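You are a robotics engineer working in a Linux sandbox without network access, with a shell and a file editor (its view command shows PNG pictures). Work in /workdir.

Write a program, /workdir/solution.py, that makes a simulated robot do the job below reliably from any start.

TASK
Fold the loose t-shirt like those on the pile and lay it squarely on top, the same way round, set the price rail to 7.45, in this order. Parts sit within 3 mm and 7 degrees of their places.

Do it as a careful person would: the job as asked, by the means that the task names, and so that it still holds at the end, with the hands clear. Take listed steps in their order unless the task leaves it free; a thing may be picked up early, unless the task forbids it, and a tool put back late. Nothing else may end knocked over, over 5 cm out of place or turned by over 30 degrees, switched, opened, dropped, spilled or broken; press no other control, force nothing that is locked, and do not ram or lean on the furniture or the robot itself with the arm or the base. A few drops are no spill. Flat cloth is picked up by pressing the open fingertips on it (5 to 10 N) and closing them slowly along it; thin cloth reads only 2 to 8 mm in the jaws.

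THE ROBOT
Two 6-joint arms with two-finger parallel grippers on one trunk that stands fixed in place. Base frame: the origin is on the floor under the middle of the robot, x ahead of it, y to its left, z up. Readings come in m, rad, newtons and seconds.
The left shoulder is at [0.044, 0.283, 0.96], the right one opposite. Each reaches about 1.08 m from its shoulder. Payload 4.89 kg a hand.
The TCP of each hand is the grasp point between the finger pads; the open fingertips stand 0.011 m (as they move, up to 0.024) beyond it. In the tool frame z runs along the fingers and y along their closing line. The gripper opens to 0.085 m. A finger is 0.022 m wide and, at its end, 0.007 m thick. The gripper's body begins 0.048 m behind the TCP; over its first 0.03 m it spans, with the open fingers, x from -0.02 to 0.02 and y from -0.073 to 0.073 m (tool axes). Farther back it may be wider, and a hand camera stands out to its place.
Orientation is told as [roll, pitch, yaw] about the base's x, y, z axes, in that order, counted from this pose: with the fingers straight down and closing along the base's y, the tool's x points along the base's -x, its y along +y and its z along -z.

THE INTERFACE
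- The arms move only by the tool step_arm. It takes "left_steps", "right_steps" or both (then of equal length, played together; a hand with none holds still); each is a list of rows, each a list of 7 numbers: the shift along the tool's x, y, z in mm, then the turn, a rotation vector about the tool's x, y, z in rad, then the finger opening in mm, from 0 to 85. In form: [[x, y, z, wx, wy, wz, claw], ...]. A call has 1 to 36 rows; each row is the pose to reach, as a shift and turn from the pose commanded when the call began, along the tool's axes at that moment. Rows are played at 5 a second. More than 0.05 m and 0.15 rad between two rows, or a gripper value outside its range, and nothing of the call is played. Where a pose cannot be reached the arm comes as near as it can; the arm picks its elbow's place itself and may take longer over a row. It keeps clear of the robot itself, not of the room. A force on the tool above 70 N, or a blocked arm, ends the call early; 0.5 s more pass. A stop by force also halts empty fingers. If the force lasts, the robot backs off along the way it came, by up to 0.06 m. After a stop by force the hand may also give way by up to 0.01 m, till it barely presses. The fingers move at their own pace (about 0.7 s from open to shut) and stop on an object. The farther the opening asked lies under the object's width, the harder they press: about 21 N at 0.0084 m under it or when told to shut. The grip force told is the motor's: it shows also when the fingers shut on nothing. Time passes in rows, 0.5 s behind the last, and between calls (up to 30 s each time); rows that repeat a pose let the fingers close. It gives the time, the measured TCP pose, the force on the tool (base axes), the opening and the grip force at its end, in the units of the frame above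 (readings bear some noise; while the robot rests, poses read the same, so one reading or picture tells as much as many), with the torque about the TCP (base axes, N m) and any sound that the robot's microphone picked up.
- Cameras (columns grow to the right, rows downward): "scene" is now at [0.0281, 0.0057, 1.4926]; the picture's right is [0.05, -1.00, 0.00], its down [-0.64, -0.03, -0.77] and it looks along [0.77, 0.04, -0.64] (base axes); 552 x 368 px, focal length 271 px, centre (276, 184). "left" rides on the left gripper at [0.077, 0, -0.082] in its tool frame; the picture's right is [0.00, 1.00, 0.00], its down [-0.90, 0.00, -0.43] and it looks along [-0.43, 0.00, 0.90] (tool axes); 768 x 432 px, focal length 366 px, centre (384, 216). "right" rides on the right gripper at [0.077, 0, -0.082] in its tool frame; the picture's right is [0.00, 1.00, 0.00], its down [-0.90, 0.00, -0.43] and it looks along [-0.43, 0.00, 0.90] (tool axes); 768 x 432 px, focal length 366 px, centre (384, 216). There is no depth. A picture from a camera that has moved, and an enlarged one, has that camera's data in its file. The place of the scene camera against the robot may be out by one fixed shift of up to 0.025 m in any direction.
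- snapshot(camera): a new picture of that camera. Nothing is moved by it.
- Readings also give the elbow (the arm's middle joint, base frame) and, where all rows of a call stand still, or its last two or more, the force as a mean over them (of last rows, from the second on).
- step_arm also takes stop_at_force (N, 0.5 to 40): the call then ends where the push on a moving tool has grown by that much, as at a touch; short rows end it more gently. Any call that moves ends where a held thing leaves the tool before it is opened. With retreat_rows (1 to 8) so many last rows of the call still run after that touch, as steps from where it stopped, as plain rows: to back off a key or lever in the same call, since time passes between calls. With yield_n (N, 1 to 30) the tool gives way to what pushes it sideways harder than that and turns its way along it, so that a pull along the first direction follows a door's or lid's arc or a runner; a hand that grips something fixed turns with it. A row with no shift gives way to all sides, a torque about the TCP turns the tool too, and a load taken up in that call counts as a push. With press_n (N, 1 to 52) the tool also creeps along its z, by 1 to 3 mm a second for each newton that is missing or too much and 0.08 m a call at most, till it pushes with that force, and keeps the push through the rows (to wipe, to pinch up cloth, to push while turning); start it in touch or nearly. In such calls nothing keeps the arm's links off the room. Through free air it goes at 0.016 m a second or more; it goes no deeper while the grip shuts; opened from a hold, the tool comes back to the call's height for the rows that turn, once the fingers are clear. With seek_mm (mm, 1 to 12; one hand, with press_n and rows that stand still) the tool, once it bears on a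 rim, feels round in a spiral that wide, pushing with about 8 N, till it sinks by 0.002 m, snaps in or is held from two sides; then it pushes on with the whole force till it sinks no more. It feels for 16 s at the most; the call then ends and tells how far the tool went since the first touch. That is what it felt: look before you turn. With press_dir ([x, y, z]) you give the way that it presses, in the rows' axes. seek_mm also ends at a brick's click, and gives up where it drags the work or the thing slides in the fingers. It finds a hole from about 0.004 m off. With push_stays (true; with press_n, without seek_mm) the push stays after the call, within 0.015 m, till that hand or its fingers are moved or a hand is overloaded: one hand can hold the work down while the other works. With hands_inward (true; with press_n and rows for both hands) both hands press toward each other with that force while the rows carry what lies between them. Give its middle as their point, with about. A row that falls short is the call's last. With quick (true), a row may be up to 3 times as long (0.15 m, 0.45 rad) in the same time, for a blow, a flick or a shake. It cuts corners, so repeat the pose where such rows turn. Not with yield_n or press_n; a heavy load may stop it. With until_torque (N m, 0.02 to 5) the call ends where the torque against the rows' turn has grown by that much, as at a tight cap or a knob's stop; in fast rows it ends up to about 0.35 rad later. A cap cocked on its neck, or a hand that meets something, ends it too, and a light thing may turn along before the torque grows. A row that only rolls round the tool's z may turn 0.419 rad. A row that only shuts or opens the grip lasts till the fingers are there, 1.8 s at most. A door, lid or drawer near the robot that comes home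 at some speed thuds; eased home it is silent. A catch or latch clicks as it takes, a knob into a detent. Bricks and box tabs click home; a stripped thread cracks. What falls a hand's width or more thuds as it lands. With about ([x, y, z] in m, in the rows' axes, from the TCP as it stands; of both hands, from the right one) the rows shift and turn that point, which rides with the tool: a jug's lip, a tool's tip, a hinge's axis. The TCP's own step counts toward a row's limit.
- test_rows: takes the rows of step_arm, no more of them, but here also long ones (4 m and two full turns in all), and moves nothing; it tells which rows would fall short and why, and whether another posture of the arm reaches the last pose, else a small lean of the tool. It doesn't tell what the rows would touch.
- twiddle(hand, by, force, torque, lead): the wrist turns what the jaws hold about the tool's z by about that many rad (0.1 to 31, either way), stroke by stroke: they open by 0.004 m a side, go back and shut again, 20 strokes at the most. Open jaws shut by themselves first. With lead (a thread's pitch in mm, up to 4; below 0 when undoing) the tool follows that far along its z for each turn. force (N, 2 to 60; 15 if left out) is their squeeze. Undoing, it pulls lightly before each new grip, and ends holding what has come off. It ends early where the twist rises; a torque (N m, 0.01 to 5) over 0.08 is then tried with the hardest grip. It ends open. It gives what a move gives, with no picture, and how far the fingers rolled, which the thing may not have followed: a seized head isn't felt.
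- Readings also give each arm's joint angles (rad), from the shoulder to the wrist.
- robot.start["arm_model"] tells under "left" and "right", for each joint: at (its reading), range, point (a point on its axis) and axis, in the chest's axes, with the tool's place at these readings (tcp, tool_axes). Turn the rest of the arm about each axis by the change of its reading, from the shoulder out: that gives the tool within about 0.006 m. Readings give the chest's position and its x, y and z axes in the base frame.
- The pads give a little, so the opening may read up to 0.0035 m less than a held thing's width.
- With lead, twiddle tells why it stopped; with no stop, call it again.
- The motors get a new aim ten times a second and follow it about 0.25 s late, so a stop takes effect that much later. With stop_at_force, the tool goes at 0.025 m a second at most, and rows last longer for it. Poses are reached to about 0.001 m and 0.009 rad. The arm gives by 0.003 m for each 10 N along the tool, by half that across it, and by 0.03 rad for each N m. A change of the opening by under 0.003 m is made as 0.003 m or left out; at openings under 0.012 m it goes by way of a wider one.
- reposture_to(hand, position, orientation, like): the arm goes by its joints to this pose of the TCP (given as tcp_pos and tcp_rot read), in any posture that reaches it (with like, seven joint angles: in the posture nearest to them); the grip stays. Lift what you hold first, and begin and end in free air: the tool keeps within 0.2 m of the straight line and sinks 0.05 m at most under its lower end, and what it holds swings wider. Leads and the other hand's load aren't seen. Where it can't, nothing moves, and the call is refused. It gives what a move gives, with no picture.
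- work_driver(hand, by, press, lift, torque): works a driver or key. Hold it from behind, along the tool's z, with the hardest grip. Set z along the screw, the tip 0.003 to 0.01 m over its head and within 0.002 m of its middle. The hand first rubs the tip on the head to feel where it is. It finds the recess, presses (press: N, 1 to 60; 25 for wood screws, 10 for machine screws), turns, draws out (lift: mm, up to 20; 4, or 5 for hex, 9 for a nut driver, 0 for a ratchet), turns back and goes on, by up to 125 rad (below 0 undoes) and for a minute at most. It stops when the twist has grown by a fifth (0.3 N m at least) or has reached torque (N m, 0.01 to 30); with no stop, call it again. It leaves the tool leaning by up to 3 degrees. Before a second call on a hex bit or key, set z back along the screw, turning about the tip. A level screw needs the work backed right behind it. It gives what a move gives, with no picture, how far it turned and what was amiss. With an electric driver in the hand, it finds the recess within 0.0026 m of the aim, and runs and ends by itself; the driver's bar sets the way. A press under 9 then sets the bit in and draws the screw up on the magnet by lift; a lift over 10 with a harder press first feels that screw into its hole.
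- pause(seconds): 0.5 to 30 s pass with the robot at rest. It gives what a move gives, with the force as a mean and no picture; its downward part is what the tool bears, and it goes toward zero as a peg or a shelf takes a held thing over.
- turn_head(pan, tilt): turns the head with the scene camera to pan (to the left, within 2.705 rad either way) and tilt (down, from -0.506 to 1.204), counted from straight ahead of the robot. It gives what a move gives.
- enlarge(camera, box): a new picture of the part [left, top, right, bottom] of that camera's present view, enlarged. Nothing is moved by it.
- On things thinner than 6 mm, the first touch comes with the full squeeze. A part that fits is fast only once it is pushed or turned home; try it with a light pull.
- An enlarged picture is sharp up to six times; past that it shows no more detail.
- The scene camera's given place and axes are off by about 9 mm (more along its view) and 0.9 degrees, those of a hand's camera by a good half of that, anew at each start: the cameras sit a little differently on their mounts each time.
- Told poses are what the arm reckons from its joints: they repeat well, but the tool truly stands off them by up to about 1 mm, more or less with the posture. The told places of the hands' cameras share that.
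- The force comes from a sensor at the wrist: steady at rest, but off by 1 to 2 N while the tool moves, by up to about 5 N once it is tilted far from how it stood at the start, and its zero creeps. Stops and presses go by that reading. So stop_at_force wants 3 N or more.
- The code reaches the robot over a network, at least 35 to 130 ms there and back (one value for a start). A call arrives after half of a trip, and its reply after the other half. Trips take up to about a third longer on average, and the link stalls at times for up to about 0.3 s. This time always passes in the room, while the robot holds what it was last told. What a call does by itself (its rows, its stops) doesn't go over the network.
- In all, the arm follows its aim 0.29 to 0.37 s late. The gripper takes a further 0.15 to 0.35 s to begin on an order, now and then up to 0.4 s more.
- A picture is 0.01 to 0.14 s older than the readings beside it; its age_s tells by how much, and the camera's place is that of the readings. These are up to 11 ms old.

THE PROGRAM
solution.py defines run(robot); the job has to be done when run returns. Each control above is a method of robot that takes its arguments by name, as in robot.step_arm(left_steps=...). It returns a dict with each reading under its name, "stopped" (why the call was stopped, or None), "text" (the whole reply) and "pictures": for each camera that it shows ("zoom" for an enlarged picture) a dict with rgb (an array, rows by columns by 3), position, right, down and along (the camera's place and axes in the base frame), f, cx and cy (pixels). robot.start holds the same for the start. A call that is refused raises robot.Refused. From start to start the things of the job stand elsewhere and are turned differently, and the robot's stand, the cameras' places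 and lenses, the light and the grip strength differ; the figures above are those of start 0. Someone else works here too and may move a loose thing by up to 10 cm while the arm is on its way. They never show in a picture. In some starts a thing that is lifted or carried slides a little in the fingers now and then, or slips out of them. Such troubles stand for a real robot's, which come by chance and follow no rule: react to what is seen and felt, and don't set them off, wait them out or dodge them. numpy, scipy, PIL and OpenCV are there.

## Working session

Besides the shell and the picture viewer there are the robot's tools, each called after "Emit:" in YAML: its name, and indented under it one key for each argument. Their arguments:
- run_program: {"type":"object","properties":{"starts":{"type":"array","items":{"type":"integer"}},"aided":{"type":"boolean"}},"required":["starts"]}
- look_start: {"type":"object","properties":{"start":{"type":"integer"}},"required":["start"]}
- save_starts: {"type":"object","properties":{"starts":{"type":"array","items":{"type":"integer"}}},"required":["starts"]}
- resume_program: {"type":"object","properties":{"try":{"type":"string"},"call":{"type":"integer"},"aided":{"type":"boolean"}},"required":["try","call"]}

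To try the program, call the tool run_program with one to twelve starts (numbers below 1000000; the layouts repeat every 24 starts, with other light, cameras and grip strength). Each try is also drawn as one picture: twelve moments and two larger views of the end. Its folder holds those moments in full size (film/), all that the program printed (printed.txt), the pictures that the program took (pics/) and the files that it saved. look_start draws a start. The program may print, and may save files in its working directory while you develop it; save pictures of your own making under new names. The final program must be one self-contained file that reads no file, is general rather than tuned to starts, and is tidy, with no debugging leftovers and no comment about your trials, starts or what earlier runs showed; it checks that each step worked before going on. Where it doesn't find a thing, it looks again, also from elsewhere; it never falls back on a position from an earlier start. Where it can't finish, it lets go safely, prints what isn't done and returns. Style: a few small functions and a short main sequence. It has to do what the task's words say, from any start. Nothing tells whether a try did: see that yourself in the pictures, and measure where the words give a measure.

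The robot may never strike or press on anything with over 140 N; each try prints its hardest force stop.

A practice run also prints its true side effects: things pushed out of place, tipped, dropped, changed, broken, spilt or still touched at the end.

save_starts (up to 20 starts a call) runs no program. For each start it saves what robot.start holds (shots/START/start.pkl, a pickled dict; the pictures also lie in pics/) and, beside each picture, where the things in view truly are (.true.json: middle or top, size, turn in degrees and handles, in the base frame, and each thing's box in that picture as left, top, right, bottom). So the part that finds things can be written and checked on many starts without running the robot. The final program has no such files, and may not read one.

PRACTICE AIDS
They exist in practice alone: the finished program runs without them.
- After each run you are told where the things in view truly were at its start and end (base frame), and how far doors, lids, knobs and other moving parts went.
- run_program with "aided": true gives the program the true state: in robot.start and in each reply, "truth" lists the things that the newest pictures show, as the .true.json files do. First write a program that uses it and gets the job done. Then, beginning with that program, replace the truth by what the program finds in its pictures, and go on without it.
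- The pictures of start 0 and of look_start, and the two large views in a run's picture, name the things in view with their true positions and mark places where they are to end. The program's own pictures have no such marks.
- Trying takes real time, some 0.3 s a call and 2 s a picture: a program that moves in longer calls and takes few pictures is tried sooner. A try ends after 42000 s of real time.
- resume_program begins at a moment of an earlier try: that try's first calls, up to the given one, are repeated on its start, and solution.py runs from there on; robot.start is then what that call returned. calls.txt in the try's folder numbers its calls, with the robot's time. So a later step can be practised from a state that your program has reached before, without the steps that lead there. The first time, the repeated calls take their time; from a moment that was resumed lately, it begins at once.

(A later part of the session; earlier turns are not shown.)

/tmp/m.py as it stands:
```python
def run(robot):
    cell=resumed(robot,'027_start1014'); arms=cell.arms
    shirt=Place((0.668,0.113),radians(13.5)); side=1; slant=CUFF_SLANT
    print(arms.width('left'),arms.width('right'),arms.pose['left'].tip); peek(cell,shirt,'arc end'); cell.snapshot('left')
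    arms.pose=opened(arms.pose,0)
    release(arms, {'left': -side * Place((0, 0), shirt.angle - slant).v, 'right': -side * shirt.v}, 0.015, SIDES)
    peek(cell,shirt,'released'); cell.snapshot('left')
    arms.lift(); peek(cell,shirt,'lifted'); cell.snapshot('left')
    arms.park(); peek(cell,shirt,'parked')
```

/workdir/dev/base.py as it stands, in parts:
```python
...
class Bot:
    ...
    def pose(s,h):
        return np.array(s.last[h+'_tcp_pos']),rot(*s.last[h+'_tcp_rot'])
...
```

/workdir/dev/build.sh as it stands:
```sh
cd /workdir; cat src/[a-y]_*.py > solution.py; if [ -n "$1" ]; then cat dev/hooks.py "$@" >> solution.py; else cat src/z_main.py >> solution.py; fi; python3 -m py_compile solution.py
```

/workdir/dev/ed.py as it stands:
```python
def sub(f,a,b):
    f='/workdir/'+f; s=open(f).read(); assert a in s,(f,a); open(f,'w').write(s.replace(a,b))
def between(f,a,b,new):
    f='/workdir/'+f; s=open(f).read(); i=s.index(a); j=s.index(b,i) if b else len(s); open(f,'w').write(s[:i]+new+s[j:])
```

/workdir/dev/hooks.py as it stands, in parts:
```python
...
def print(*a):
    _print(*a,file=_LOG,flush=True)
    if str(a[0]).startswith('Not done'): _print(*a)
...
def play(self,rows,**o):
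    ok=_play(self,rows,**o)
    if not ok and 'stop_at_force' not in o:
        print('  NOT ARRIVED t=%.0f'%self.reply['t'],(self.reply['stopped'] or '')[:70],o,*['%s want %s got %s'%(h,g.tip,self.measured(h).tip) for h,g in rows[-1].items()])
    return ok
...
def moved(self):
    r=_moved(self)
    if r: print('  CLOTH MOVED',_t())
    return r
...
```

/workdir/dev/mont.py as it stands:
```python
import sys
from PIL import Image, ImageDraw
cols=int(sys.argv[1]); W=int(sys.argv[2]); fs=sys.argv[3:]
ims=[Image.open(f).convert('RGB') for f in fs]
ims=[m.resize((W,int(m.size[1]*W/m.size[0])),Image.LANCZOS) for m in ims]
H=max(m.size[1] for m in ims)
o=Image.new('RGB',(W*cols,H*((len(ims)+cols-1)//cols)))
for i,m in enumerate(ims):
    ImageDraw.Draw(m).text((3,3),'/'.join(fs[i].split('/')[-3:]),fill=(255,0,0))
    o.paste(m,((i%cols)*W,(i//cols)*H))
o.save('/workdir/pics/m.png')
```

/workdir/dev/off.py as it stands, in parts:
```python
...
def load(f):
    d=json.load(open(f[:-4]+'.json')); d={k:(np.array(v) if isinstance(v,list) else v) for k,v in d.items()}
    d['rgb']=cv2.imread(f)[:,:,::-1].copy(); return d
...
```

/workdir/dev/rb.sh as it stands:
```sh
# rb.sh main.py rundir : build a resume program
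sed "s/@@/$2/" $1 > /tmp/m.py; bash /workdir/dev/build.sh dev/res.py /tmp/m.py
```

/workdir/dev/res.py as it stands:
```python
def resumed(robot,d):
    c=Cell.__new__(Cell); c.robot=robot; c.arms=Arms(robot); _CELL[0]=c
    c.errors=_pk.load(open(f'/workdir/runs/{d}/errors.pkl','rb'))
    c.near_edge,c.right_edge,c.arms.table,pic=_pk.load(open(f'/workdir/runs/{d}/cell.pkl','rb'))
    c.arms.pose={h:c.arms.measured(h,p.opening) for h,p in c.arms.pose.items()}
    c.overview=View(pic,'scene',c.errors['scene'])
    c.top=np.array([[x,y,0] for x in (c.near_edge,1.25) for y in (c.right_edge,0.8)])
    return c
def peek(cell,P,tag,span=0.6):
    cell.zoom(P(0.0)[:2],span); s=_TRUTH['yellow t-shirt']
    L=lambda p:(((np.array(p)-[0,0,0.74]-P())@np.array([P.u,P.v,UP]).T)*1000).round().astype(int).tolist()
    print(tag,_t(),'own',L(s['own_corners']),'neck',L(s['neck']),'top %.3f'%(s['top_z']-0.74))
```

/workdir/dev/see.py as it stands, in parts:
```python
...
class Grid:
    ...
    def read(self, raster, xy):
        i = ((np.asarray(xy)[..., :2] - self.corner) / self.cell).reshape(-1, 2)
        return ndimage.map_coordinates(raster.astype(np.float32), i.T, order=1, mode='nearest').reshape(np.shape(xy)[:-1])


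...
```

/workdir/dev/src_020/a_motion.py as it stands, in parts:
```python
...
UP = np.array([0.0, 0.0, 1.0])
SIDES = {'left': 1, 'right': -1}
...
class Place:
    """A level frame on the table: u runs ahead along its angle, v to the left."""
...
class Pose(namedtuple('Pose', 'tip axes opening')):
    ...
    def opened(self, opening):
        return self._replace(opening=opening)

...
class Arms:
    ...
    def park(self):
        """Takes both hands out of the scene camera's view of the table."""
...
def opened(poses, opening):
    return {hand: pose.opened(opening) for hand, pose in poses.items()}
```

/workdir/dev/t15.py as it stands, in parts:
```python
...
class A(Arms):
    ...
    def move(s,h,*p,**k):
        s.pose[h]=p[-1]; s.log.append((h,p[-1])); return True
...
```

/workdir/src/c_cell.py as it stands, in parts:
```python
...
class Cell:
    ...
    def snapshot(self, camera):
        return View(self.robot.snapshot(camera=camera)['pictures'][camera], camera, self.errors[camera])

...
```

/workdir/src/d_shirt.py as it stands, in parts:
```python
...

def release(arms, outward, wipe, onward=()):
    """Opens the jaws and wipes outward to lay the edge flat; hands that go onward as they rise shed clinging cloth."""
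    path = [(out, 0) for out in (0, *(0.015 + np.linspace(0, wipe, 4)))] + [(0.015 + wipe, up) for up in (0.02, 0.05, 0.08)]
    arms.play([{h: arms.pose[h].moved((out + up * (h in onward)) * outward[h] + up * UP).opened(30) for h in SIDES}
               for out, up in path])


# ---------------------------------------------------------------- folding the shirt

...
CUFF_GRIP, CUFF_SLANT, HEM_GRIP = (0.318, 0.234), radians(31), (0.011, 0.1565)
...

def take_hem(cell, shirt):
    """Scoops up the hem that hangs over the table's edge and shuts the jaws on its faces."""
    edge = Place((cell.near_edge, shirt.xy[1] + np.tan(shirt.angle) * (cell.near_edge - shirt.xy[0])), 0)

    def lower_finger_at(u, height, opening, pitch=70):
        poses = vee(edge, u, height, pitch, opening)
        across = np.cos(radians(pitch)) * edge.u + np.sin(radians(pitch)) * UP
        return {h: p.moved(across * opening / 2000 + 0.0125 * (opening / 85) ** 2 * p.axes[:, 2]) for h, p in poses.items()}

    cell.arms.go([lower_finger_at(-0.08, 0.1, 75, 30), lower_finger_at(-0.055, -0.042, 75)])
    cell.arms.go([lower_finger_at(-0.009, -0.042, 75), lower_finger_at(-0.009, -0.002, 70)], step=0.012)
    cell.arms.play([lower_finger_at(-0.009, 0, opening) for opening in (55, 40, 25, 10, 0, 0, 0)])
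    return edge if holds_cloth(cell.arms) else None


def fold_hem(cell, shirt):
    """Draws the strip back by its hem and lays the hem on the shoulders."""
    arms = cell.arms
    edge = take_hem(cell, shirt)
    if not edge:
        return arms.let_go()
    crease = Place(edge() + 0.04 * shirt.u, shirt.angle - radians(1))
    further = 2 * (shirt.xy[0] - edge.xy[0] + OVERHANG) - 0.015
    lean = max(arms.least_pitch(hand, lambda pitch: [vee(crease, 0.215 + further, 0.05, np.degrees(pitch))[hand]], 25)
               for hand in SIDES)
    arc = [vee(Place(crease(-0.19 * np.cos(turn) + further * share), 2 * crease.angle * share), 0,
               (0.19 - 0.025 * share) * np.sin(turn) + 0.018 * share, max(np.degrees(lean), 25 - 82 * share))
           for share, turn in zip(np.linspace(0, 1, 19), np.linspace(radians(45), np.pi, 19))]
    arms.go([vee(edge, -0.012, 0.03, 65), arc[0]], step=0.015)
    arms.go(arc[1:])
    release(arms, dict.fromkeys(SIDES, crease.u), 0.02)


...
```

```bash
cd /workdir; cat dev/hooks.py; cat dev/g5.py; cat dev/lg.sh; cat dev/at.py; cat dev/zs.py; ls runs/029_start1014 runs/029_start1014/pics; cat runs/029_start1014/printed.txt
```

```text
_LOG=open('log.txt','w')
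_print=print
def print(*a):
    _print(*a,file=_LOG,flush=True)
    if str(a[0]).startswith('Not done'): _print(*a)
np.set_printoptions(precision=3,suppress=True,linewidth=200)
import pickle as _pk, time as _time
_CELL=[None]
def _t(): return 't=%.0f'%_CELL[0].arms.reply['t']
def _fmt(x):
    if isinstance(x,Place): return '(%.3f %.3f %.1f)'%(*x.xy,np.degrees(x.angle))
    if isinstance(x,Sighting): return '%s %.1fmm %s'%({STANDING:'up',FLAT:'FLAT',ON_EDGE:'EDGE'}.get(x.kind,x.kind),1000*x.misfit,_fmt(x.place))
    if isinstance(x,tuple): return ' '.join(map(_fmt,x))
    return str(x)
_play=Arms.play
def play(self,rows,**o):
    ok=_play(self,rows,**o)
    if not ok and 'stop_at_force' not in o:
        print('  NOT ARRIVED t=%.0f'%self.reply['t'],(self.reply['stopped'] or '')[:70],o,*['%s want %s got %s'%(h,g.tip,self.measured(h).tip) for h,g in rows[-1].items()])
    return ok
Arms.play=play
_feel=Cell.feel_table
def feel(self):
    _CELL[0]=self; _feel(self); _pk.dump(self.errors,open('errors.pkl','wb'))
    _pk.dump((self.near_edge,self.right_edge,self.arms.table,self.overview.picture),open('cell.pkl','wb'))
Cell.feel_table=feel
_zoom=Cell.zoom
_TRUTH={}
def zoom(self,xy,span=0.8):
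    _en=self.robot.enlarge
    class R:
        def __getattr__(s,k): return getattr(rob,k)
        def enlarge(s,**k):
            r=rob.enlarge(**k); t=r.get('truth') or []
            if isinstance(t,dict): t=t.get('things') or sum([v['things'] if isinstance(v,dict) else v for v in t.values()],[])
            for x in t: _TRUTH[x['name']]=x
            return r
    rob=self.robot; self.robot=R()
    try: return _zoom(self,xy,span)
    finally: self.robot=rob
Cell.zoom=zoom
_moved=Cell.cloth_has_moved
def moved(self):
    r=_moved(self)
    if r: print('  CLOTH MOVED',_t())
    return r
Cell.cloth_has_moved=moved
def _shirt_truth(P=None):
    s=_TRUTH.get('yellow t-shirt')
    if not s: return ''
    c=np.array(s['corners'])[:,:2]; e=[c[1]-c[0],c[2]-c[1]]
    if P is None: return ''
    L=lambda p:((np.array(p)[...,:2]-P.xy)@np.array([P.u[:2],P.v[:2]]).T*1000).round().astype(int).tolist()
    return '\n      true corners %s own %s neck %s z %.3f top %.3f'%(L(c),L(s['own_corners']),L(s['neck']),s['neck'][2]-0.74,s['top_z']-0.74)
def _log(name,extra=None):
    f=globals()[name]
    def g(*a,**k):
        r=f(*a,**k); print(name,*[x for x in a if isinstance(x,str)],'->',_fmt(r),_t(),extra(r,*a) if extra else ''); return r
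    globals()[name]=g
def _sh(r,cell,*a):
    if r.kind=='packet': _zoom(cell,r.place.xy,0.4)
    return _shirt_truth(r.place) if r.kind in('packet','strip') else ''
_log('find_shirt',_sh); _log('find_crease',lambda r,*a:_shirt_truth(r)); _log('draw_pile'); _log('lay_on_pile'); _log('sticks_out')
def _pl(r,cell,*a):
    if a: _zoom(cell,r.xy,0.35); return _shirt_truth(r)
    return ''
_log('find_pile',_pl)
_log('holds_cloth',lambda r,arms:'%.1f %.1f apart %.4f'%(arms.width('left'),arms.width('right'),np.linalg.norm(arms.pose['left'].tip-arms.pose['right'].tip)/2))
_log('home_in'); _log('fish_out'); _log('toward_top'); _log('unseated')
_log('seat_tile',lambda r,cell,*a:'foot %.4f w %.1f'%(cell.arms.pose['right'].tip[2]-0.033,cell.arms.width('right')))
_sd=set_down
def set_down(arms,hand,pose,rim=0.0):
    _sd(arms,hand,pose,rim); print('   set_down',hand,pose.tip,'short by %.4f'%(arms.pose[hand].tip[2]-pose.tip[2]),arms.reply[hand+'_contact_force'],'w %.1f'%arms.width(hand),(arms.reply['stopped'] or '')[17:60])
_tt=take_tile
def take_tile(arms,hand,grip,size):
    r=_tt(arms,hand,grip,size)
    if not r: print('   TAKE FAILED',hand,grip.tip,arms.width(hand))
    return r
def run(robot):
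    cell=resumed(robot,'@@'); arms=cell.arms
    shirt=Place((0.668,0.113),radians(13.5)); side=1; slant=CUFF_SLANT
    print(arms.width('left'),arms.width('right'),arms.pose['left'].tip); peek(cell,shirt,'arc end'); cell.snapshot('left')
    arms.pose=opened(arms.pose,0)
    release(arms, {'left': -side * Place((0, 0), shirt.angle - slant).v, 'right': -side * shirt.v}, 0.015, SIDES)
    peek(cell,shirt,'released'); cell.snapshot('left')
    arms.lift(); peek(cell,shirt,'lifted'); cell.snapshot('left')
    arms.park(); peek(cell,shirt,'parked')
for d in "$@"; do echo == $d; grep -v -E "^(home_in|   set_down|find_crease)|held thing left the tool; the comman \{\} left|want \[0.57 0.68" $d/log.txt | cut -c1-170 | sed 's/      true corners//; s/find_shirt -> //; s/ z 0.002//; s/holds_cloth -> //' | tr -d ',' ; done
# at.py rundir t0 t1 [cam]: picture files taken between two robot times
import sys,glob,re
d=sys.argv[1]; t0,t1=map(float,sys.argv[2:4]); cam=sys.argv[4] if len(sys.argv)>4 else ''
calls=[l.split() for l in open(d+'/calls.txt') if re.match(r'\s*\d+ ',l)]
T=[float(c[1]) for c in calls if c[3] in('snapshot','enlarge')]
F=sorted(glob.glob(d+'/pics/*.png'),key=lambda f:int(f.split('/')[-1].split('_')[0]))
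F=[f for f in F if not f.split('/')[-1].startswith('000_')][-len(T):]
print(*[f for f,t in zip(F,T) if t0<=t<=t1 and cam in f])
import glob,json,subprocess,sys
fs=[]
for d in sys.argv[2:]:
    g=[(f,json.load(open(f[:-4]+'.json'))['f']) for f in sorted(glob.glob(d+'/pics/*zoom*.png'))]
    a=[f for f,k in g if 552/0.42<k<552/0.38]; b=[f for f,k in g if k>552/0.36]
    if not a: continue
    fs+=[a[0],a[1] if len(a)>1 else a[0],b[-1] if b else a[-1]]
subprocess.run(['python3','dev/mont.py','6',sys.argv[1]]+fs)
runs/029_start1014:
calls.txt
film
film.png
log.txt
pics
printed.txt
solution.py

runs/029_start1014/pics:
156_zoom.json
156_zoom.png
157_left.json
157_left.png
159_zoom.json
159_zoom.png
160_left.json
160_left.png
162_zoom.json
162_zoom.png
163_left.json
163_left.png
166_zoom.json
166_zoom.png
```

```bash
cd /workdir; cat runs/029_start1014/log.txt; P=runs/029_start1014/pics; python3 dev/mont.py 3 560 $P/156_zoom.png $P/159_zoom.png $P/162_zoom.png $P/157_left.png $P/160_left.png $P/163_left.png $P/166_zoom.png
```

```text
3.6 3.2 [0.996 0.186 0.014]
arc end t=246 own [[0, -13, 15], [2, 45, 9], [354, -14, 23], [316, 44, 8]] neck [420, -2, 2] top 0.032
released t=250 own [[0, -14, 16], [-2, 21, 16], [307, -91, 98], [316, 39, 9]] neck [420, -3, 2] top 0.107
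lifted t=253 own [[0, -14, 16], [-7, 20, 18], [308, -93, 125], [316, 37, 11]] neck [420, -3, 2] top 0.134
parked t=257 own [[0, -14, 16], [-8, 21, 18], [281, 46, 30], [316, 39, 10]] neck [420, -3, 2] top 0.038
```

View /workdir/pics/m.png

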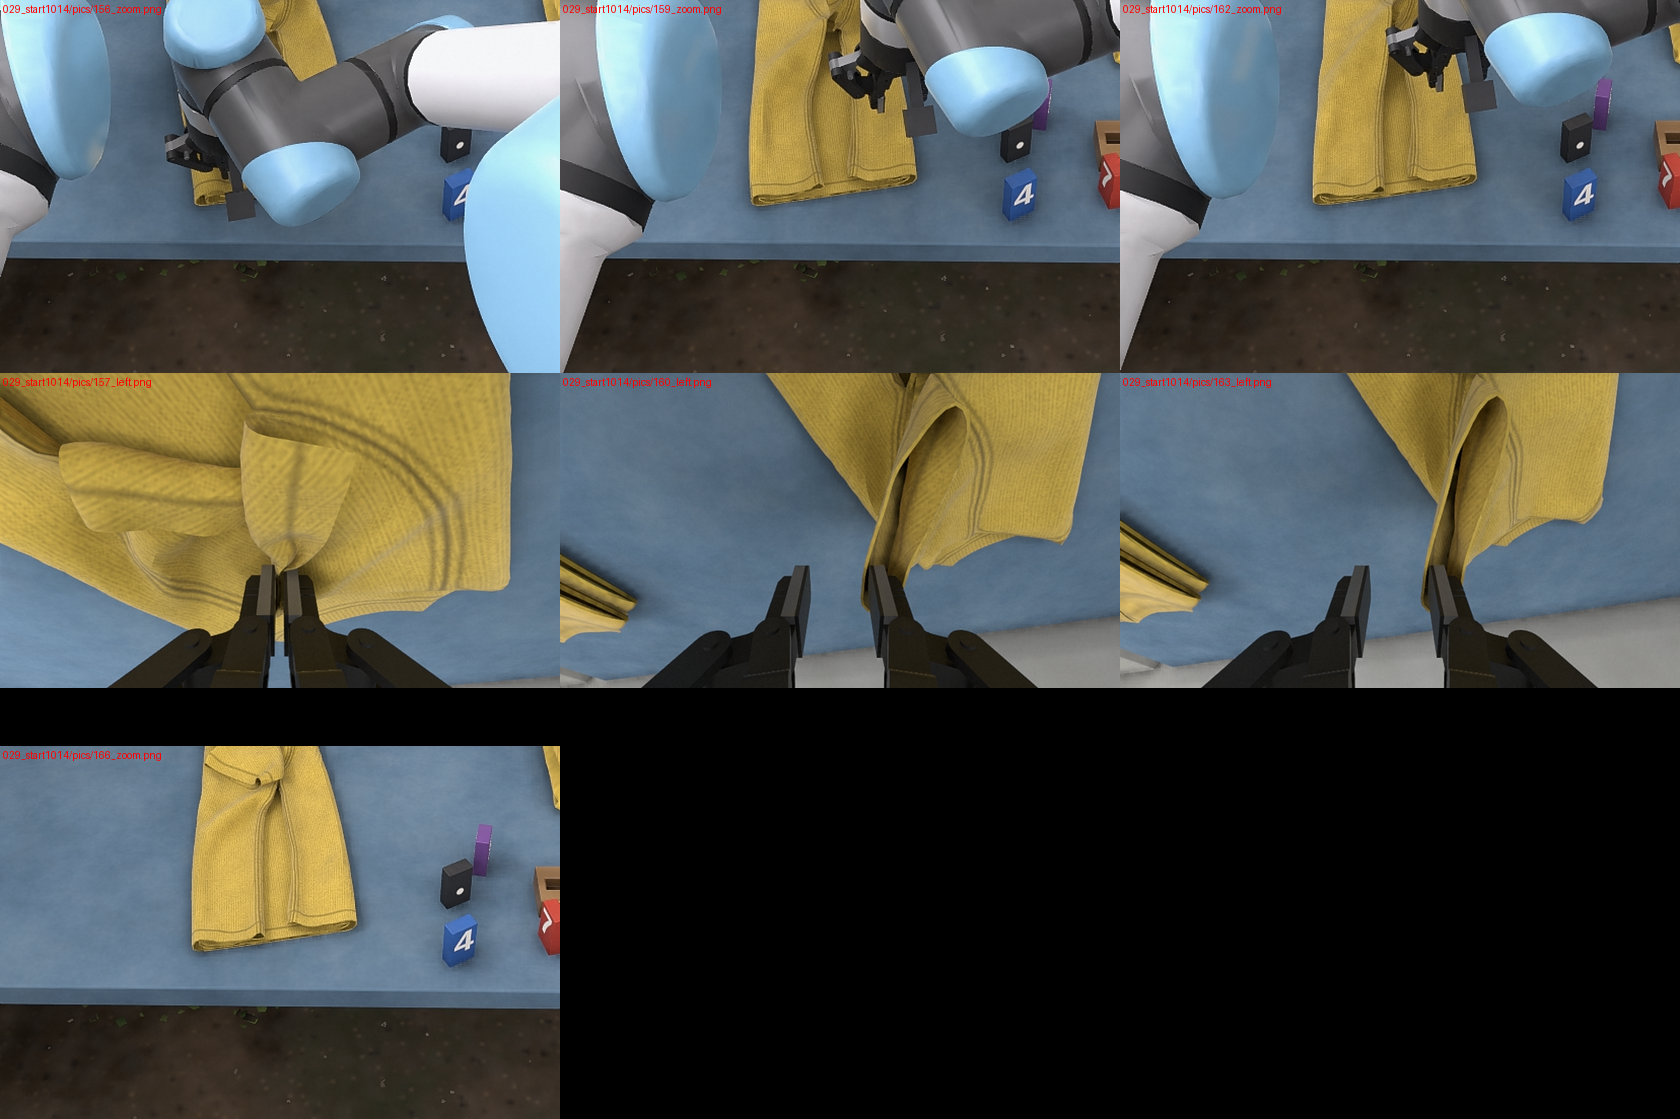

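```bash
cd /workdir; python3 -c "
from PIL import Image
P='runs/029_start1014/pics/'
o=Image.new('RGB',(1650,800))
for i,f in enumerate(['157_left.png','160_left.png','163_left.png']):
    o.paste(Image.open(P+f).crop((330,130,550,432)).resize((550,755),Image.LANCZOS),(550*i,0))
o.save('pics/m.png')"; sed -n 115,130p runs/027_start1014/calls.txt | cut -c1-200
```

```text
115 226.4 s step_arm
116 227.6 s step_arm
117 228.5 s step_arm
118 232.3 s step_arm
119 232.3 s enlarge
120 237.9 s step_arm
121 239.1 s step_arm
122 239.2 s enlarge
123 242.2 s step_arm
124 246.3 s step_arm
125 249.2 s step_arm
126 250.1 s step_arm
127 254.3 s step_arm
128 254.4 s enlarge
129 258.0 s step_arm
130 259.1 s step_arm
```

View /workdir/pics/m.png

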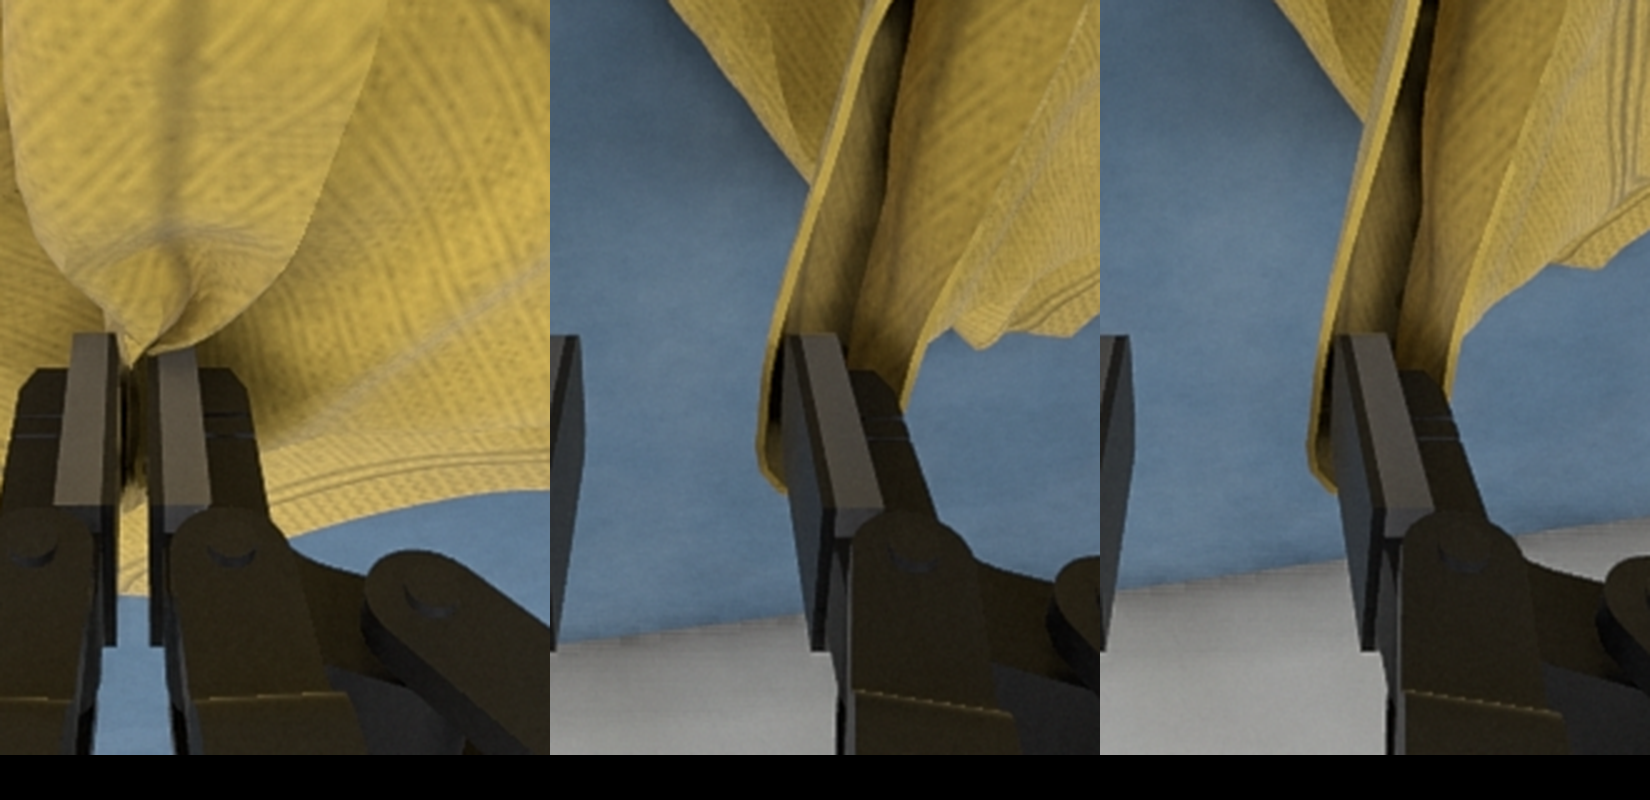

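```bash
cd /workdir; cat > dev/g6.py <<'E'
def run(robot):
    cell=resumed(robot,'@@'); arms=cell.arms
    shirt=Place((0.668,0.113),radians(13.5)); side=1; slant=CUFF_SLANT
    peek(cell,shirt,'arc end')
    p=arms.pose['left']; print('tip local',(p.tip-shirt())@np.array([shirt.u,shirt.v,UP]).T, p.axes)
    arms.pose=opened(arms.pose,0)
    arms.play([{h:arms.pose[h].opened(30) for h in SIDES}]*4)
    peek(cell,shirt,'opened'); cell.snapshot('left')
    x=p.axes[:,0]*[1,1,0]
    p=arms.pose['left']
    arms.move('left',p.moved(0.012*x+0.01*UP),p.moved(0.02*x+0.04*UP),step=0.01)
    peek(cell,shirt,'slack up'); cell.snapshot('left')
    arms.move('left',p.moved(0.02*x+0.04*UP).opened(85),p.moved(0.02*x+0.04*UP).opened(85),p.moved(0.02*x+0.04*UP).opened(85),p.moved(0.02*x+0.04*UP).opened(85),step=0.01)
    peek(cell,shirt,'wide'); cell.snapshot('left')
    arms.move('left',p.moved(0.04*x+0.09*UP).opened(85),step=0.01)
    peek(cell,shirt,'higher'); cell.snapshot('left')
E
bash dev/rb.sh dev/g6.py 027_start1014
```

```text
(no output)
```

Emit:
resume_program:
  try: "027_start1014"
  call: 124
  aided: true

```text
start 1014: the program ran to its end; ended at 256 s after 13 calls; force stops 0; side effects: shop tee is still touched; picture: runs/030_start1014/film.png
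truly, at the start (base frame, m): yellow t-shirt middle [0.875, 0.258, 0.742], its own corners (two of the hem, then the upper outer ends) [[0.638, 0.099, 0.742], [0.649, 0.431, 0.742], [0.998, 0.506, 0.743], [0.982, 0.002, 0.743]], the middle of its top edge [1.078, 0.251, 0.742], 100% lying open; price rail middle [0.72, -0.26, 0.753], turned -90.0 degrees; green pound tile middle [0.798, -0.356, 0.766], turned 6.0 degrees; red seven tile middle [0.659, -0.167, 0.766], turned -165.0 degrees; black point tile middle [0.837, -0.005, 0.766], turned 168.0 degrees; blue four tile middle [0.633, -0.011, 0.766], turned -42.0 degrees; purple five tile middle [0.77, -0.104, 0.766], turned -11.0 degrees
truly, at the end (base frame, m): yellow t-shirt middle [0.882, 0.168, 0.748], its own corners (two of the hem, then the upper outer ends) [[0.671, 0.1, 0.755], [0.66, 0.152, 0.761], [1.02, 0.191, 0.764], [0.965, 0.231, 0.748]], the middle of its top edge [1.077, 0.209, 0.742], 55% lying open; black point tile middle [0.718, -0.072, 0.766], turned 120.0 degrees; blue four tile middle [0.64, -0.071, 0.766], turned 120.0 degrees
```

```bash
cd /workdir; cat runs/030_start1014/log.txt; cat > dev/crop.py <<'E'
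import sys,glob
from PIL import Image
fs=sorted(glob.glob(sys.argv[1]+'/pics/*left.png'))
o=Image.new('RGB',(400*len(fs),432))
for i,f in enumerate(fs): o.paste(Image.open(f).crop((220,0,620,432)),(400*i,0))
o.save('/workdir/pics/m.png')
E
python3 dev/crop.py runs/030_start1014
```

```text
arc end t=246 own [[0, -13, 15], [2, 45, 9], [354, -14, 23], [316, 44, 8]] neck [420, -2, 2] top 0.032
tip local [ 0.336 -0.006  0.014] [[-0.895  0.306  0.324]
 [ 0.289  0.952 -0.102]
 [-0.34   0.002 -0.94 ]]
opened t=249 own [[0, -13, 15], [1, 40, 22], [361, -5, 22], [316, 45, 8]] neck [420, -2, 2] top 0.031
slack up t=251 own [[0, -13, 15], [1, 40, 21], [360, -6, 24], [316, 45, 8]] neck [420, -2, 2] top 0.032
wide t=253 own [[0, -13, 15], [1, 40, 21], [360, -6, 24], [316, 45, 8]] neck [420, -2, 2] top 0.031
higher t=256 own [[0, -13, 15], [1, 40, 21], [360, -6, 24], [316, 45, 8]] neck [420, -2, 2] top 0.031
```

View /workdir/pics/m.png

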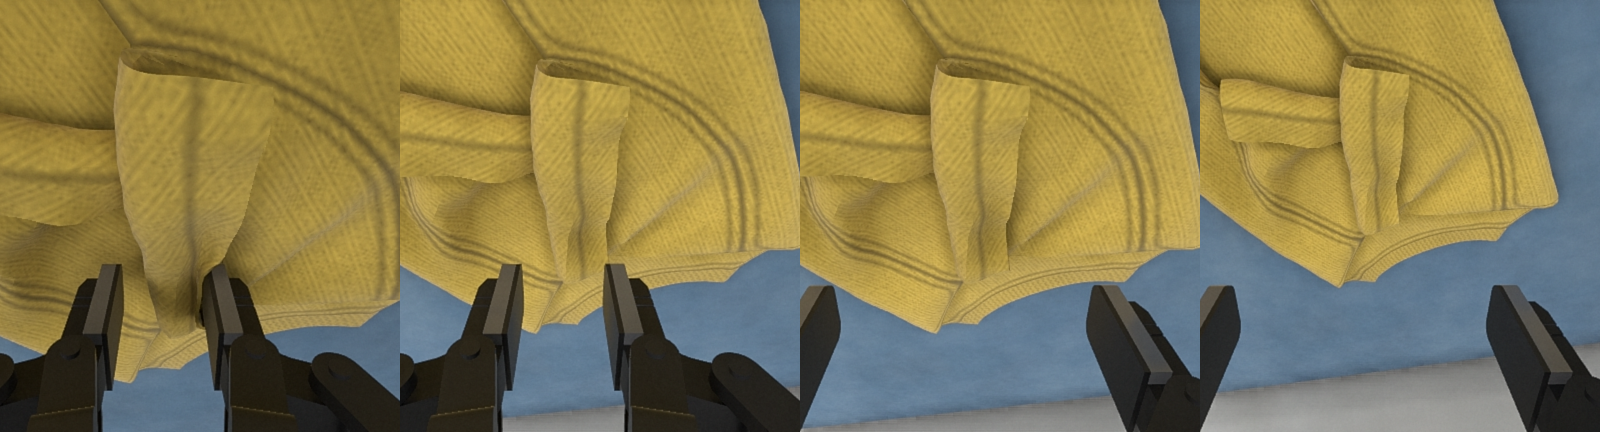

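```bash
cd /workdir; bash dev/lg.sh runs/027_start1013 runs/027_start1005; ls dev; python3 - <<'E'
import json,glob
f=glob.glob('/workdir/shots/0/pics/*scene*.true.json')[0]
print(json.dumps(json.load(open(f)))[:2500])
E
```

```text
== runs/027_start1013
find_pile -> (0.946 -0.246 5.2) t=37 
open 1.3mm (0.663 0.257 -2.7) t=116 
open 2.9mm (0.644 0.223 -1.2) t=130 
True t=140 3.3 3.3 apart 0.1618
half 7.6mm (0.644 0.219 -0.7) t=153 
half 6.8mm (0.663 0.097 11.6) t=169 
True t=179 5.1 3.6 apart 0.1587
strip 7.1mm (0.660 0.095 11.2) t=193 
strip 4.1mm (0.570 0.147 2.8) t=208 
True t=217 5.1 3.9 apart 0.0310
packet 7.6mm (0.775 0.160 2.0) t=234 
packet 9.1mm (0.760 0.183 166.7) t=250 
find_pile -> (0.946 -0.246 5.3) t=250 
draw_pile -> True t=261 
packet 9.2mm (0.760 0.183 166.7) t=265 
find_pile -> (0.947 -0.075 4.5) t=265 
True t=275 5.1 6.0 apart 0.0334
True t=285 4.5 5.1 apart 0.0310
lay_on_pile -> True t=297 
find_pile -> (0.942 -0.077 2.5) t=301 
find_pile -> (0.946 -0.171 3.4) t=317 
find_pile -> (0.943 -0.251 7.5) t=332 
find_pile -> (0.943 -0.251 7.4) t=332 
sticks_out -> 0.012312840924997275 t=332 
seat_tile -> True t=360 foot 0.0098 w 14.7
seat_tile -> True t=400 foot 0.0132 w 14.7
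  NOT ARRIVED t=446 stopped in row 5 (right hand): it sank and bears again or is held fro {'press_n': 5 'seek_mm': 4} right want [ 0.721 -0.239  0.058] got [ 0.721 -0.2
seat_tile -> True t=446 foot 0.0140 w 14.7
  NOT ARRIVED t=487 stopped in row 5 (right hand): it sank and bears again or is held fro {'press_n': 5 'seek_mm': 4} right want [ 0.723 -0.278  0.057] got [ 0.723 -0.2
seat_tile -> True t=487 foot 0.0137 w 14.7
seat_tile -> True t=521 foot 0.0152 w 14.7
unseated -> [] t=527 
== runs/027_start1005
find_pile -> (0.896 -0.156 -5.9) t=36 
open 0.9mm (0.654 0.315 0.1) t=178 
open 1.6mm (0.648 0.252 6.3) t=191 
True t=200 4.9 3.5 apart 0.1644
half 4.4mm (0.648 0.247 7.8) t=214 
half 3.6mm (0.680 0.134 19.6) t=229 
True t=239 4.3 3.5 apart 0.1587
strip 4.2mm (0.679 0.134 18.7) t=251 
strip 3.5mm (0.571 0.159 1.9) t=264 
True t=274 6.1 4.9 apart 0.0310
packet 6.2mm (0.792 0.167 -1.0) t=291 
packet 8.6mm (0.750 0.186 164.9) t=308 
find_pile -> (0.896 -0.156 -6.1) t=308 
draw_pile -> True t=318 
packet 8.7mm (0.750 0.185 165.1) t=322 
find_pile -> (0.897 -0.140 -4.3) t=322 
True t=332 6.7 4.9 apart 0.0330
True t=342 6.1 4.1 apart 0.0310
lay_on_pile -> True t=352 
find_pile -> (0.898 -0.140 -4.1) t=357 
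find_pile -> (0.898 -0.140 -4.0) t=357 
sticks_out -> 0.009319590924012675 t=357 
  NOT ARRIVED t=393 stopped in row 5 (right hand): it sank and bears again or is held fro {'press_n': 5 'seek_mm': 4} right want [ 0.714 -0.163  0.054] got [ 0.715 -0.1
seat_tile -> True t=393 foot 0.0090 w 14.8
seat_tile -> True t=426 foot 0.0130 w 14.8
seat_tile -> True t=458 foot 0.0129 w 14.8
seat_tile -> True t=494 foot 0.0126 w 14.8
seat_tile -> True t=524 foot 0.0125 w 14.8
unseated -> [] t=530 
at.py
base.py
build.sh
cal.pkl
crop.py
data.py
e1.py
e10.py
e11.py
e2.py
e3.py
e4.py
e5.py
e6.py
e7.py
e8.py
e9.py
ed.py
f1.py
f2.py
g1.py
g2.py
g3.py
g4.py
g5.py
g6.py
hooks.py
kin.py
last.sh
lg.sh
main_shirt.py
mock.py
mont.py
off.py
rb.sh
rect.py
res.py
see.py
src_019
src_020
t1.py
t10.py
t11.py
t12.py
t13.py
t14.py
t15.py
t16.py
t2.py
t3.py
t4.py
t5.py
t6.py
t7.py
t8.py
t9.py
x1.py
x2.py
zm.sh
zs.py
zsel.py
{"time_s": 0.0, "things": [{"name": "yellow t-shirt", "centre": [0.864, 0.236, 0.742], "corners": [[0.639, 0.061, 0.742], [0.988, -0.012, 0.743], [0.97, 0.492, 0.743], [0.627, 0.394, 0.742]], "top_z": 0.748, "own_corners": [[0.639, 0.061, 0.742], [0.627, 0.394, 0.742], [0.97, 0.492, 0.743], [0.988, -0.012, 0.743]], "lies_open": 1.0, "neck": [1.067, 0.243, 0.742], "box": [175, 160, 291, 232]}, {"name": "price rail", "centre": [0.727, -0.258, 0.753], "size": [0.2, 0.052, 0.026], "yaw": -89.0, "tilt": 0, "foot_top_z": [0.74, 0.766], "box": [326, 208, 384, 224]}, {"name": "green pound tile", "centre": [0.725, -0.429, 0.766], "size": [0.03, 0.015, 0.052], "yaw": 48.0, "tilt": 0, "foot_top_z": [0.74, 0.792], "box": [395, 207, 408, 223]}, {"name": "red seven tile", "centre": [0.65, -0.094, 0.766], "size": [0.03, 0.015, 0.052], "yaw": -138.0, "tilt": 0, "foot_top_z": [0.74, 0.792], "box": [307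, 219, 316, 235]}, {"name": "black point tile", "centre": [0.646, -0.343, 0.766], "size": [0.03, 0.015, 0.052], "yaw": -120.0, "tilt": 0, "foot_top_z": [0.74, 0.792], "box": [377, 223, 390, 238]}, {"name": "blue four tile", "centre": [0.689, 0.025, 0.766], "size": [0.03, 0.015, 0.052], "yaw": 173.0, "tilt": 0, "foot_top_z": [0.74, 0.792], "box": [276, 210, 281, 226]}, {"name": "purple five tile", "centre": [0.644, -0.275, 0.766], "size": [0.03, 0.015, 0.052], "yaw": 133.0, "tilt": 0, "foot_top_z": [0.74, 0.792], "box": [358, 222, 370, 238]}]}
```

```bash
cd /workdir; python3 dev/zs.py 280 runs/027_start1004 runs/027_start1005 runs/027_start1006 runs/027_start1007 runs/027_start1013 runs/027_start1014
```

```text
(no output)
```

View /workdir/pics/m.png

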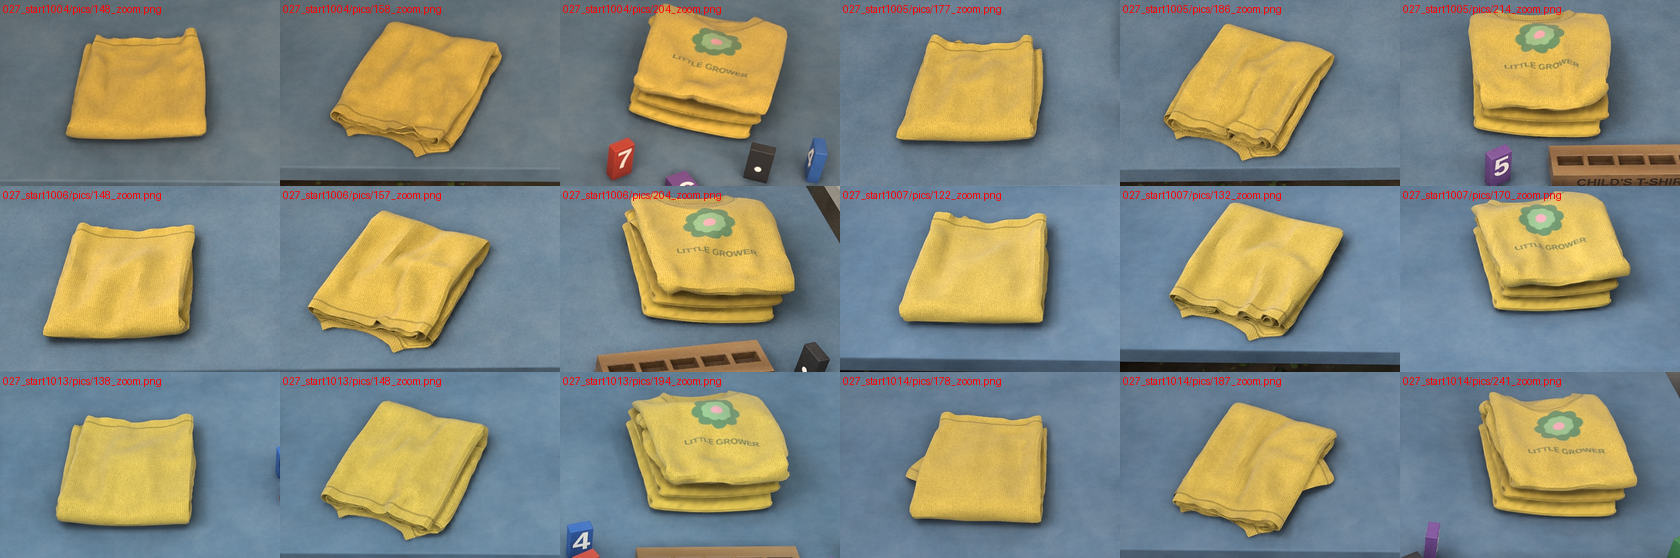

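```bash
cd /workdir; cat > dev/strips.py <<'E'
# strips.py dirs: the pictures at which the half and the strip were first seen
import sys,re,subprocess
from PIL import Image, ImageDraw
T=[]
for d in sys.argv[1:]:
    log=open(d+'/log.txt').read()
    for st in ('half','strip'):
        m=re.search(r'find_shirt -> '+st+r'.*t=(\d+)',log)
        if not m: continue
        t=int(m.group(1))
        f=subprocess.run(['python3','dev/at.py',d,str(t-1),str(t+1),'zoom'],capture_output=True,text=True).stdout.split()[0]
        im=Image.open(f).convert('RGB').crop((130,40,480,340)); ImageDraw.Draw(im).text((2,2),d[5:],fill='red'); T.append(im)
o=Image.new('RGB',(350*4,300*((len(T)+3)//4)))
for i,im in enumerate(T): o.paste(im,(350*(i%4),300*(i//4)))
o.save('pics/m.png')
E
python3 dev/strips.py runs/027_start1004 runs/027_start1005 runs/027_start1006 runs/027_start1007 runs/027_start1013 runs/027_start1014
```

```text
(no output)
```

View /workdir/pics/m.png

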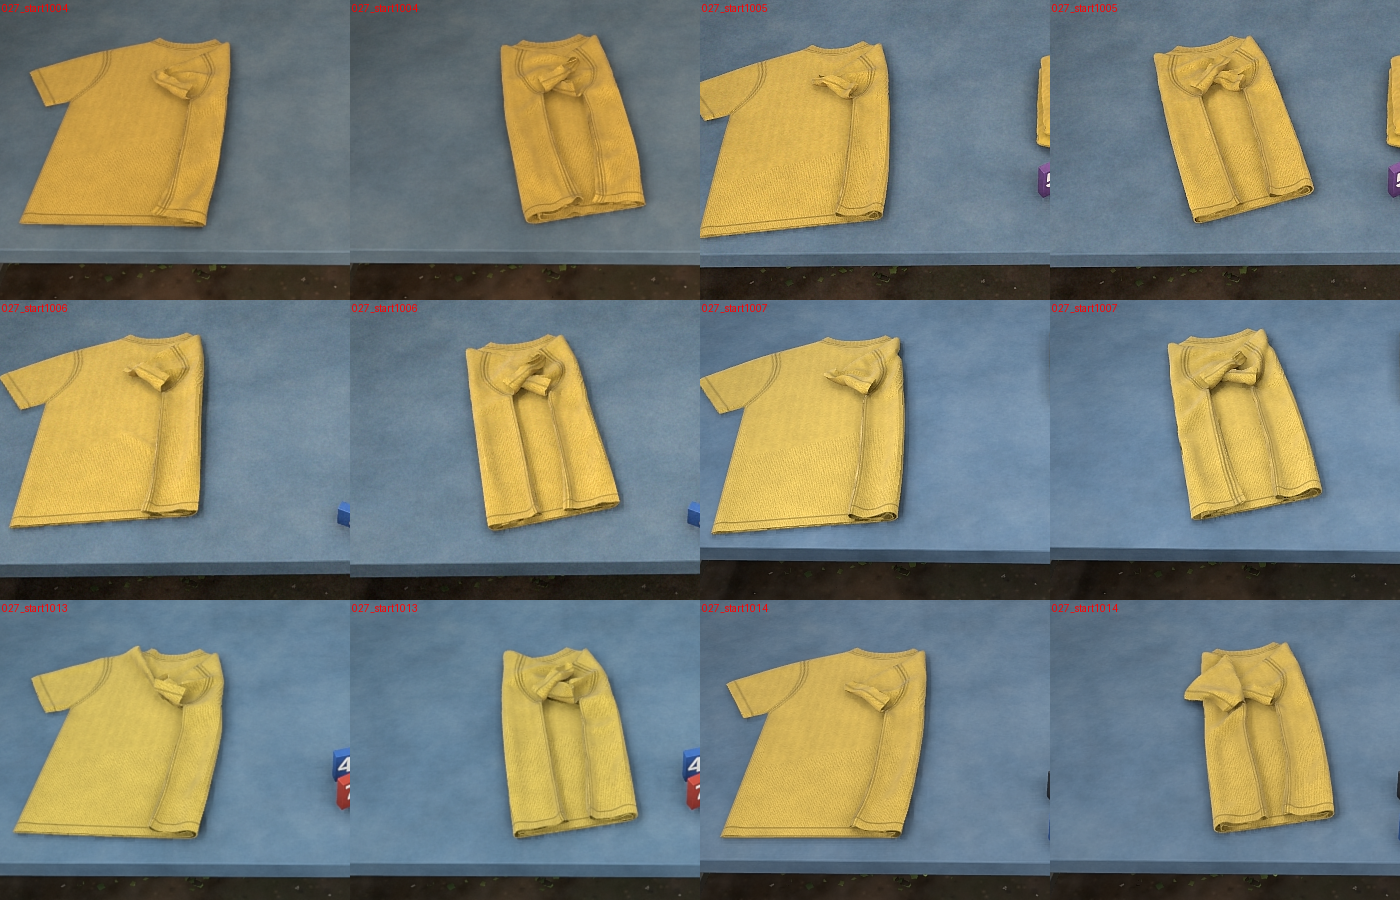

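```bash
cd /workdir; python3 - <<'E'
import sys; sys.path.insert(0,'dev')
from ed import *
import inspect; print(inspect.getsource(sub)); print(inspect.getsource(between))
E
```

```text
def sub(f,a,b):
    f='/workdir/'+f; s=open(f).read(); assert a in s,(f,a); open(f,'w').write(s.replace(a,b))

def between(f,a,b,new):
    f='/workdir/'+f; s=open(f).read(); i=s.index(a); j=s.index(b,i) if b else len(s); open(f,'w').write(s[:i]+new+s[j:])
```

```bash
cd /workdir; python3 - <<'E'
import sys; sys.path.insert(0,'dev')
from ed import *
between('src/d_shirt.py','def release(','# ---------------------------------------------------------------- folding the shirt','''def release(arms, wipes):
    """Opens the jaws, moves each hand by its wipe to lay the edge flat and rises."""
    path = [(share, 0) for share in (0, 0.5, 0.5, 0.67, 0.83, 1)] + [(1, up) for up in (0.02, 0.05, 0.08)]
    arms.play([{h: arms.pose[h].moved(share * wipe + up * UP).opened(30) for h, wipe in wipes.items()} for share, up in path])


''')
between('src/d_shirt.py',"    release(arms, {'left': -side * Place","def take_hem","""    release(arms, {'left': 0.004 * UP, 'right': -side * 0.03 * shirt.v})  # a wipe could hook the cuff


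""")
sub('src/d_shirt.py',"release(arms, dict.fromkeys(SIDES, crease.u), 0.02)","release(arms, dict.fromkeys(SIDES, 0.035 * crease.u))")
E
cat > dev/g5.py <<'E'
def run(robot):
    cell=resumed(robot,'@@'); arms=cell.arms
    shirt=Place((0.668,0.113),radians(13.5)); side=1; slant=CUFF_SLANT
    arms.pose=opened(arms.pose,0)
    release(arms, {'left': 0.004 * UP, 'right': -side * 0.03 * shirt.v})
    peek(cell,shirt,'released'); cell.snapshot('left')
    arms.park(); peek(cell,shirt,'parked')
E
bash dev/rb.sh dev/g5.py 027_start1014; grep -n "" runs/027_start1013/calls.txt | awk '$2>325 && $2<345' | head
```

```text
153:153 325.5 s step_arm
154:154 326.4 s step_arm
155:155 327.8 s step_arm
156:156 331.6 s step_arm
157:157 331.6 s enlarge
158:158 331.9 s enlarge
159:159 332.0 s enlarge
160:160 332.2 s enlarge
161:161 332.4 s enlarge
162:162 332.6 s enlarge
```

Emit:
resume_program:
  try: "027_start1014"
  call: 124
  aided: true

```text
start 1014: the program ran to its end; ended at 255 s after 6 calls; force stops 0; side effects: none; picture: runs/031_start1014/film.png
truly, at the start (base frame, m): yellow t-shirt middle [0.875, 0.258, 0.742], its own corners (two of the hem, then the upper outer ends) [[0.638, 0.099, 0.742], [0.649, 0.431, 0.742], [0.998, 0.506, 0.743], [0.982, 0.002, 0.743]], the middle of its top edge [1.078, 0.251, 0.742], 100% lying open; price rail middle [0.72, -0.26, 0.753], turned -90.0 degrees; green pound tile middle [0.798, -0.356, 0.766], turned 6.0 degrees; red seven tile middle [0.659, -0.167, 0.766], turned -165.0 degrees; black point tile middle [0.837, -0.005, 0.766], turned 168.0 degrees; blue four tile middle [0.633, -0.011, 0.766], turned -42.0 degrees; purple five tile middle [0.77, -0.104, 0.766], turned -11.0 degrees
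truly, at the end (base frame, m): yellow t-shirt middle [0.883, 0.165, 0.748], its own corners (two of the hem, then the upper outer ends) [[0.671, 0.1, 0.756], [0.68, 0.116, 0.756], [1.022, 0.213, 0.768], [0.964, 0.231, 0.748]], the middle of its top edge [1.077, 0.209, 0.742], 52% lying open; price rail middle [0.72, -0.26, 0.753], turned -90.0 degrees; green pound tile middle [0.758, -0.42, 0.766], turned -60.0 degrees; red seven tile middle [0.659, -0.167, 0.766], turned -165.0 degrees; black point tile middle [0.718, -0.072, 0.766], turned 120.0 degrees; blue four tile middle [0.64, -0.071, 0.766], turned 120.0 degrees; purple five tile middle [0.77, -0.104, 0.766], turned -11.0 degrees; blue seed tube middle [0.736, -0.85, 0.769], turned -90.0 degrees; soil tamper middle [0.803, -0.85, 0.775], turned -90.0 degrees
```

```bash
cd /workdir; cat runs/031*/log.txt
```

```text
released t=250 own [[0, -13, 16], [5, 12, 15], [364, -1, 97], [316, 45, 9]] neck [420, -2, 2] top 0.108
parked t=255 own [[0, -13, 16], [12, 0, 16], [368, 15, 28], [315, 46, 8]] neck [420, -2, 2] top 0.035
```

```bash
cd /workdir; sed -i "s/{'left': 0.004 \* UP,/{'left': 0.01 * UP - 0.018 * Place((0, 0), shirt.angle - slant).u,/" dev/g5.py; bash dev/rb.sh dev/g5.py 027_start1014
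```

```text
(no output)
```

Emit:
resume_program:
  try: "027_start1014"
  call: 124
  aided: true

```text
start 1014: the program ran to its end; ended at 255 s after 6 calls; force stops 0; side effects: none; picture: runs/032_start1014/film.png
truly, at the start (base frame, m): yellow t-shirt middle [0.875, 0.258, 0.742], its own corners (two of the hem, then the upper outer ends) [[0.638, 0.099, 0.742], [0.649, 0.431, 0.742], [0.998, 0.506, 0.743], [0.982, 0.002, 0.743]], the middle of its top edge [1.078, 0.251, 0.742], 100% lying open; price rail middle [0.72, -0.26, 0.753], turned -90.0 degrees; green pound tile middle [0.798, -0.356, 0.766], turned 6.0 degrees; red seven tile middle [0.659, -0.167, 0.766], turned -165.0 degrees; black point tile middle [0.837, -0.005, 0.766], turned 168.0 degrees; blue four tile middle [0.633, -0.011, 0.766], turned -42.0 degrees; purple five tile middle [0.77, -0.104, 0.766], turned -11.0 degrees
truly, at the end (base frame, m): yellow t-shirt middle [0.882, 0.168, 0.747], its own corners (two of the hem, then the upper outer ends) [[0.671, 0.1, 0.756], [0.664, 0.133, 0.755], [1.019, 0.192, 0.765], [0.965, 0.231, 0.748]], the middle of its top edge [1.077, 0.209, 0.742], 54% lying open; price rail middle [0.72, -0.26, 0.753], turned -90.0 degrees; green pound tile middle [0.758, -0.42, 0.766], turned -60.0 degrees; red seven tile middle [0.659, -0.167, 0.766], turned -165.0 degrees; black point tile middle [0.718, -0.072, 0.766], turned 120.0 degrees; blue four tile middle [0.64, -0.071, 0.766], turned 120.0 degrees; purple five tile middle [0.77, -0.104, 0.766], turned -11.0 degrees; blue seed tube middle [0.736, -0.85, 0.769], turned -90.0 degrees; soil tamper middle [0.803, -0.85, 0.775], turned -90.0 degrees
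```

```bash
cd /workdir; cat runs/032*/log.txt
```

```text
released t=250 own [[0, -13, 16], [1, 20, 15], [360, -5, 25], [316, 45, 8]] neck [420, -2, 2] top 0.035
parked t=255 own [[0, -13, 16], [1, 20, 15], [360, -5, 25], [316, 45, 8]] neck [420, -2, 2] top 0.035
```

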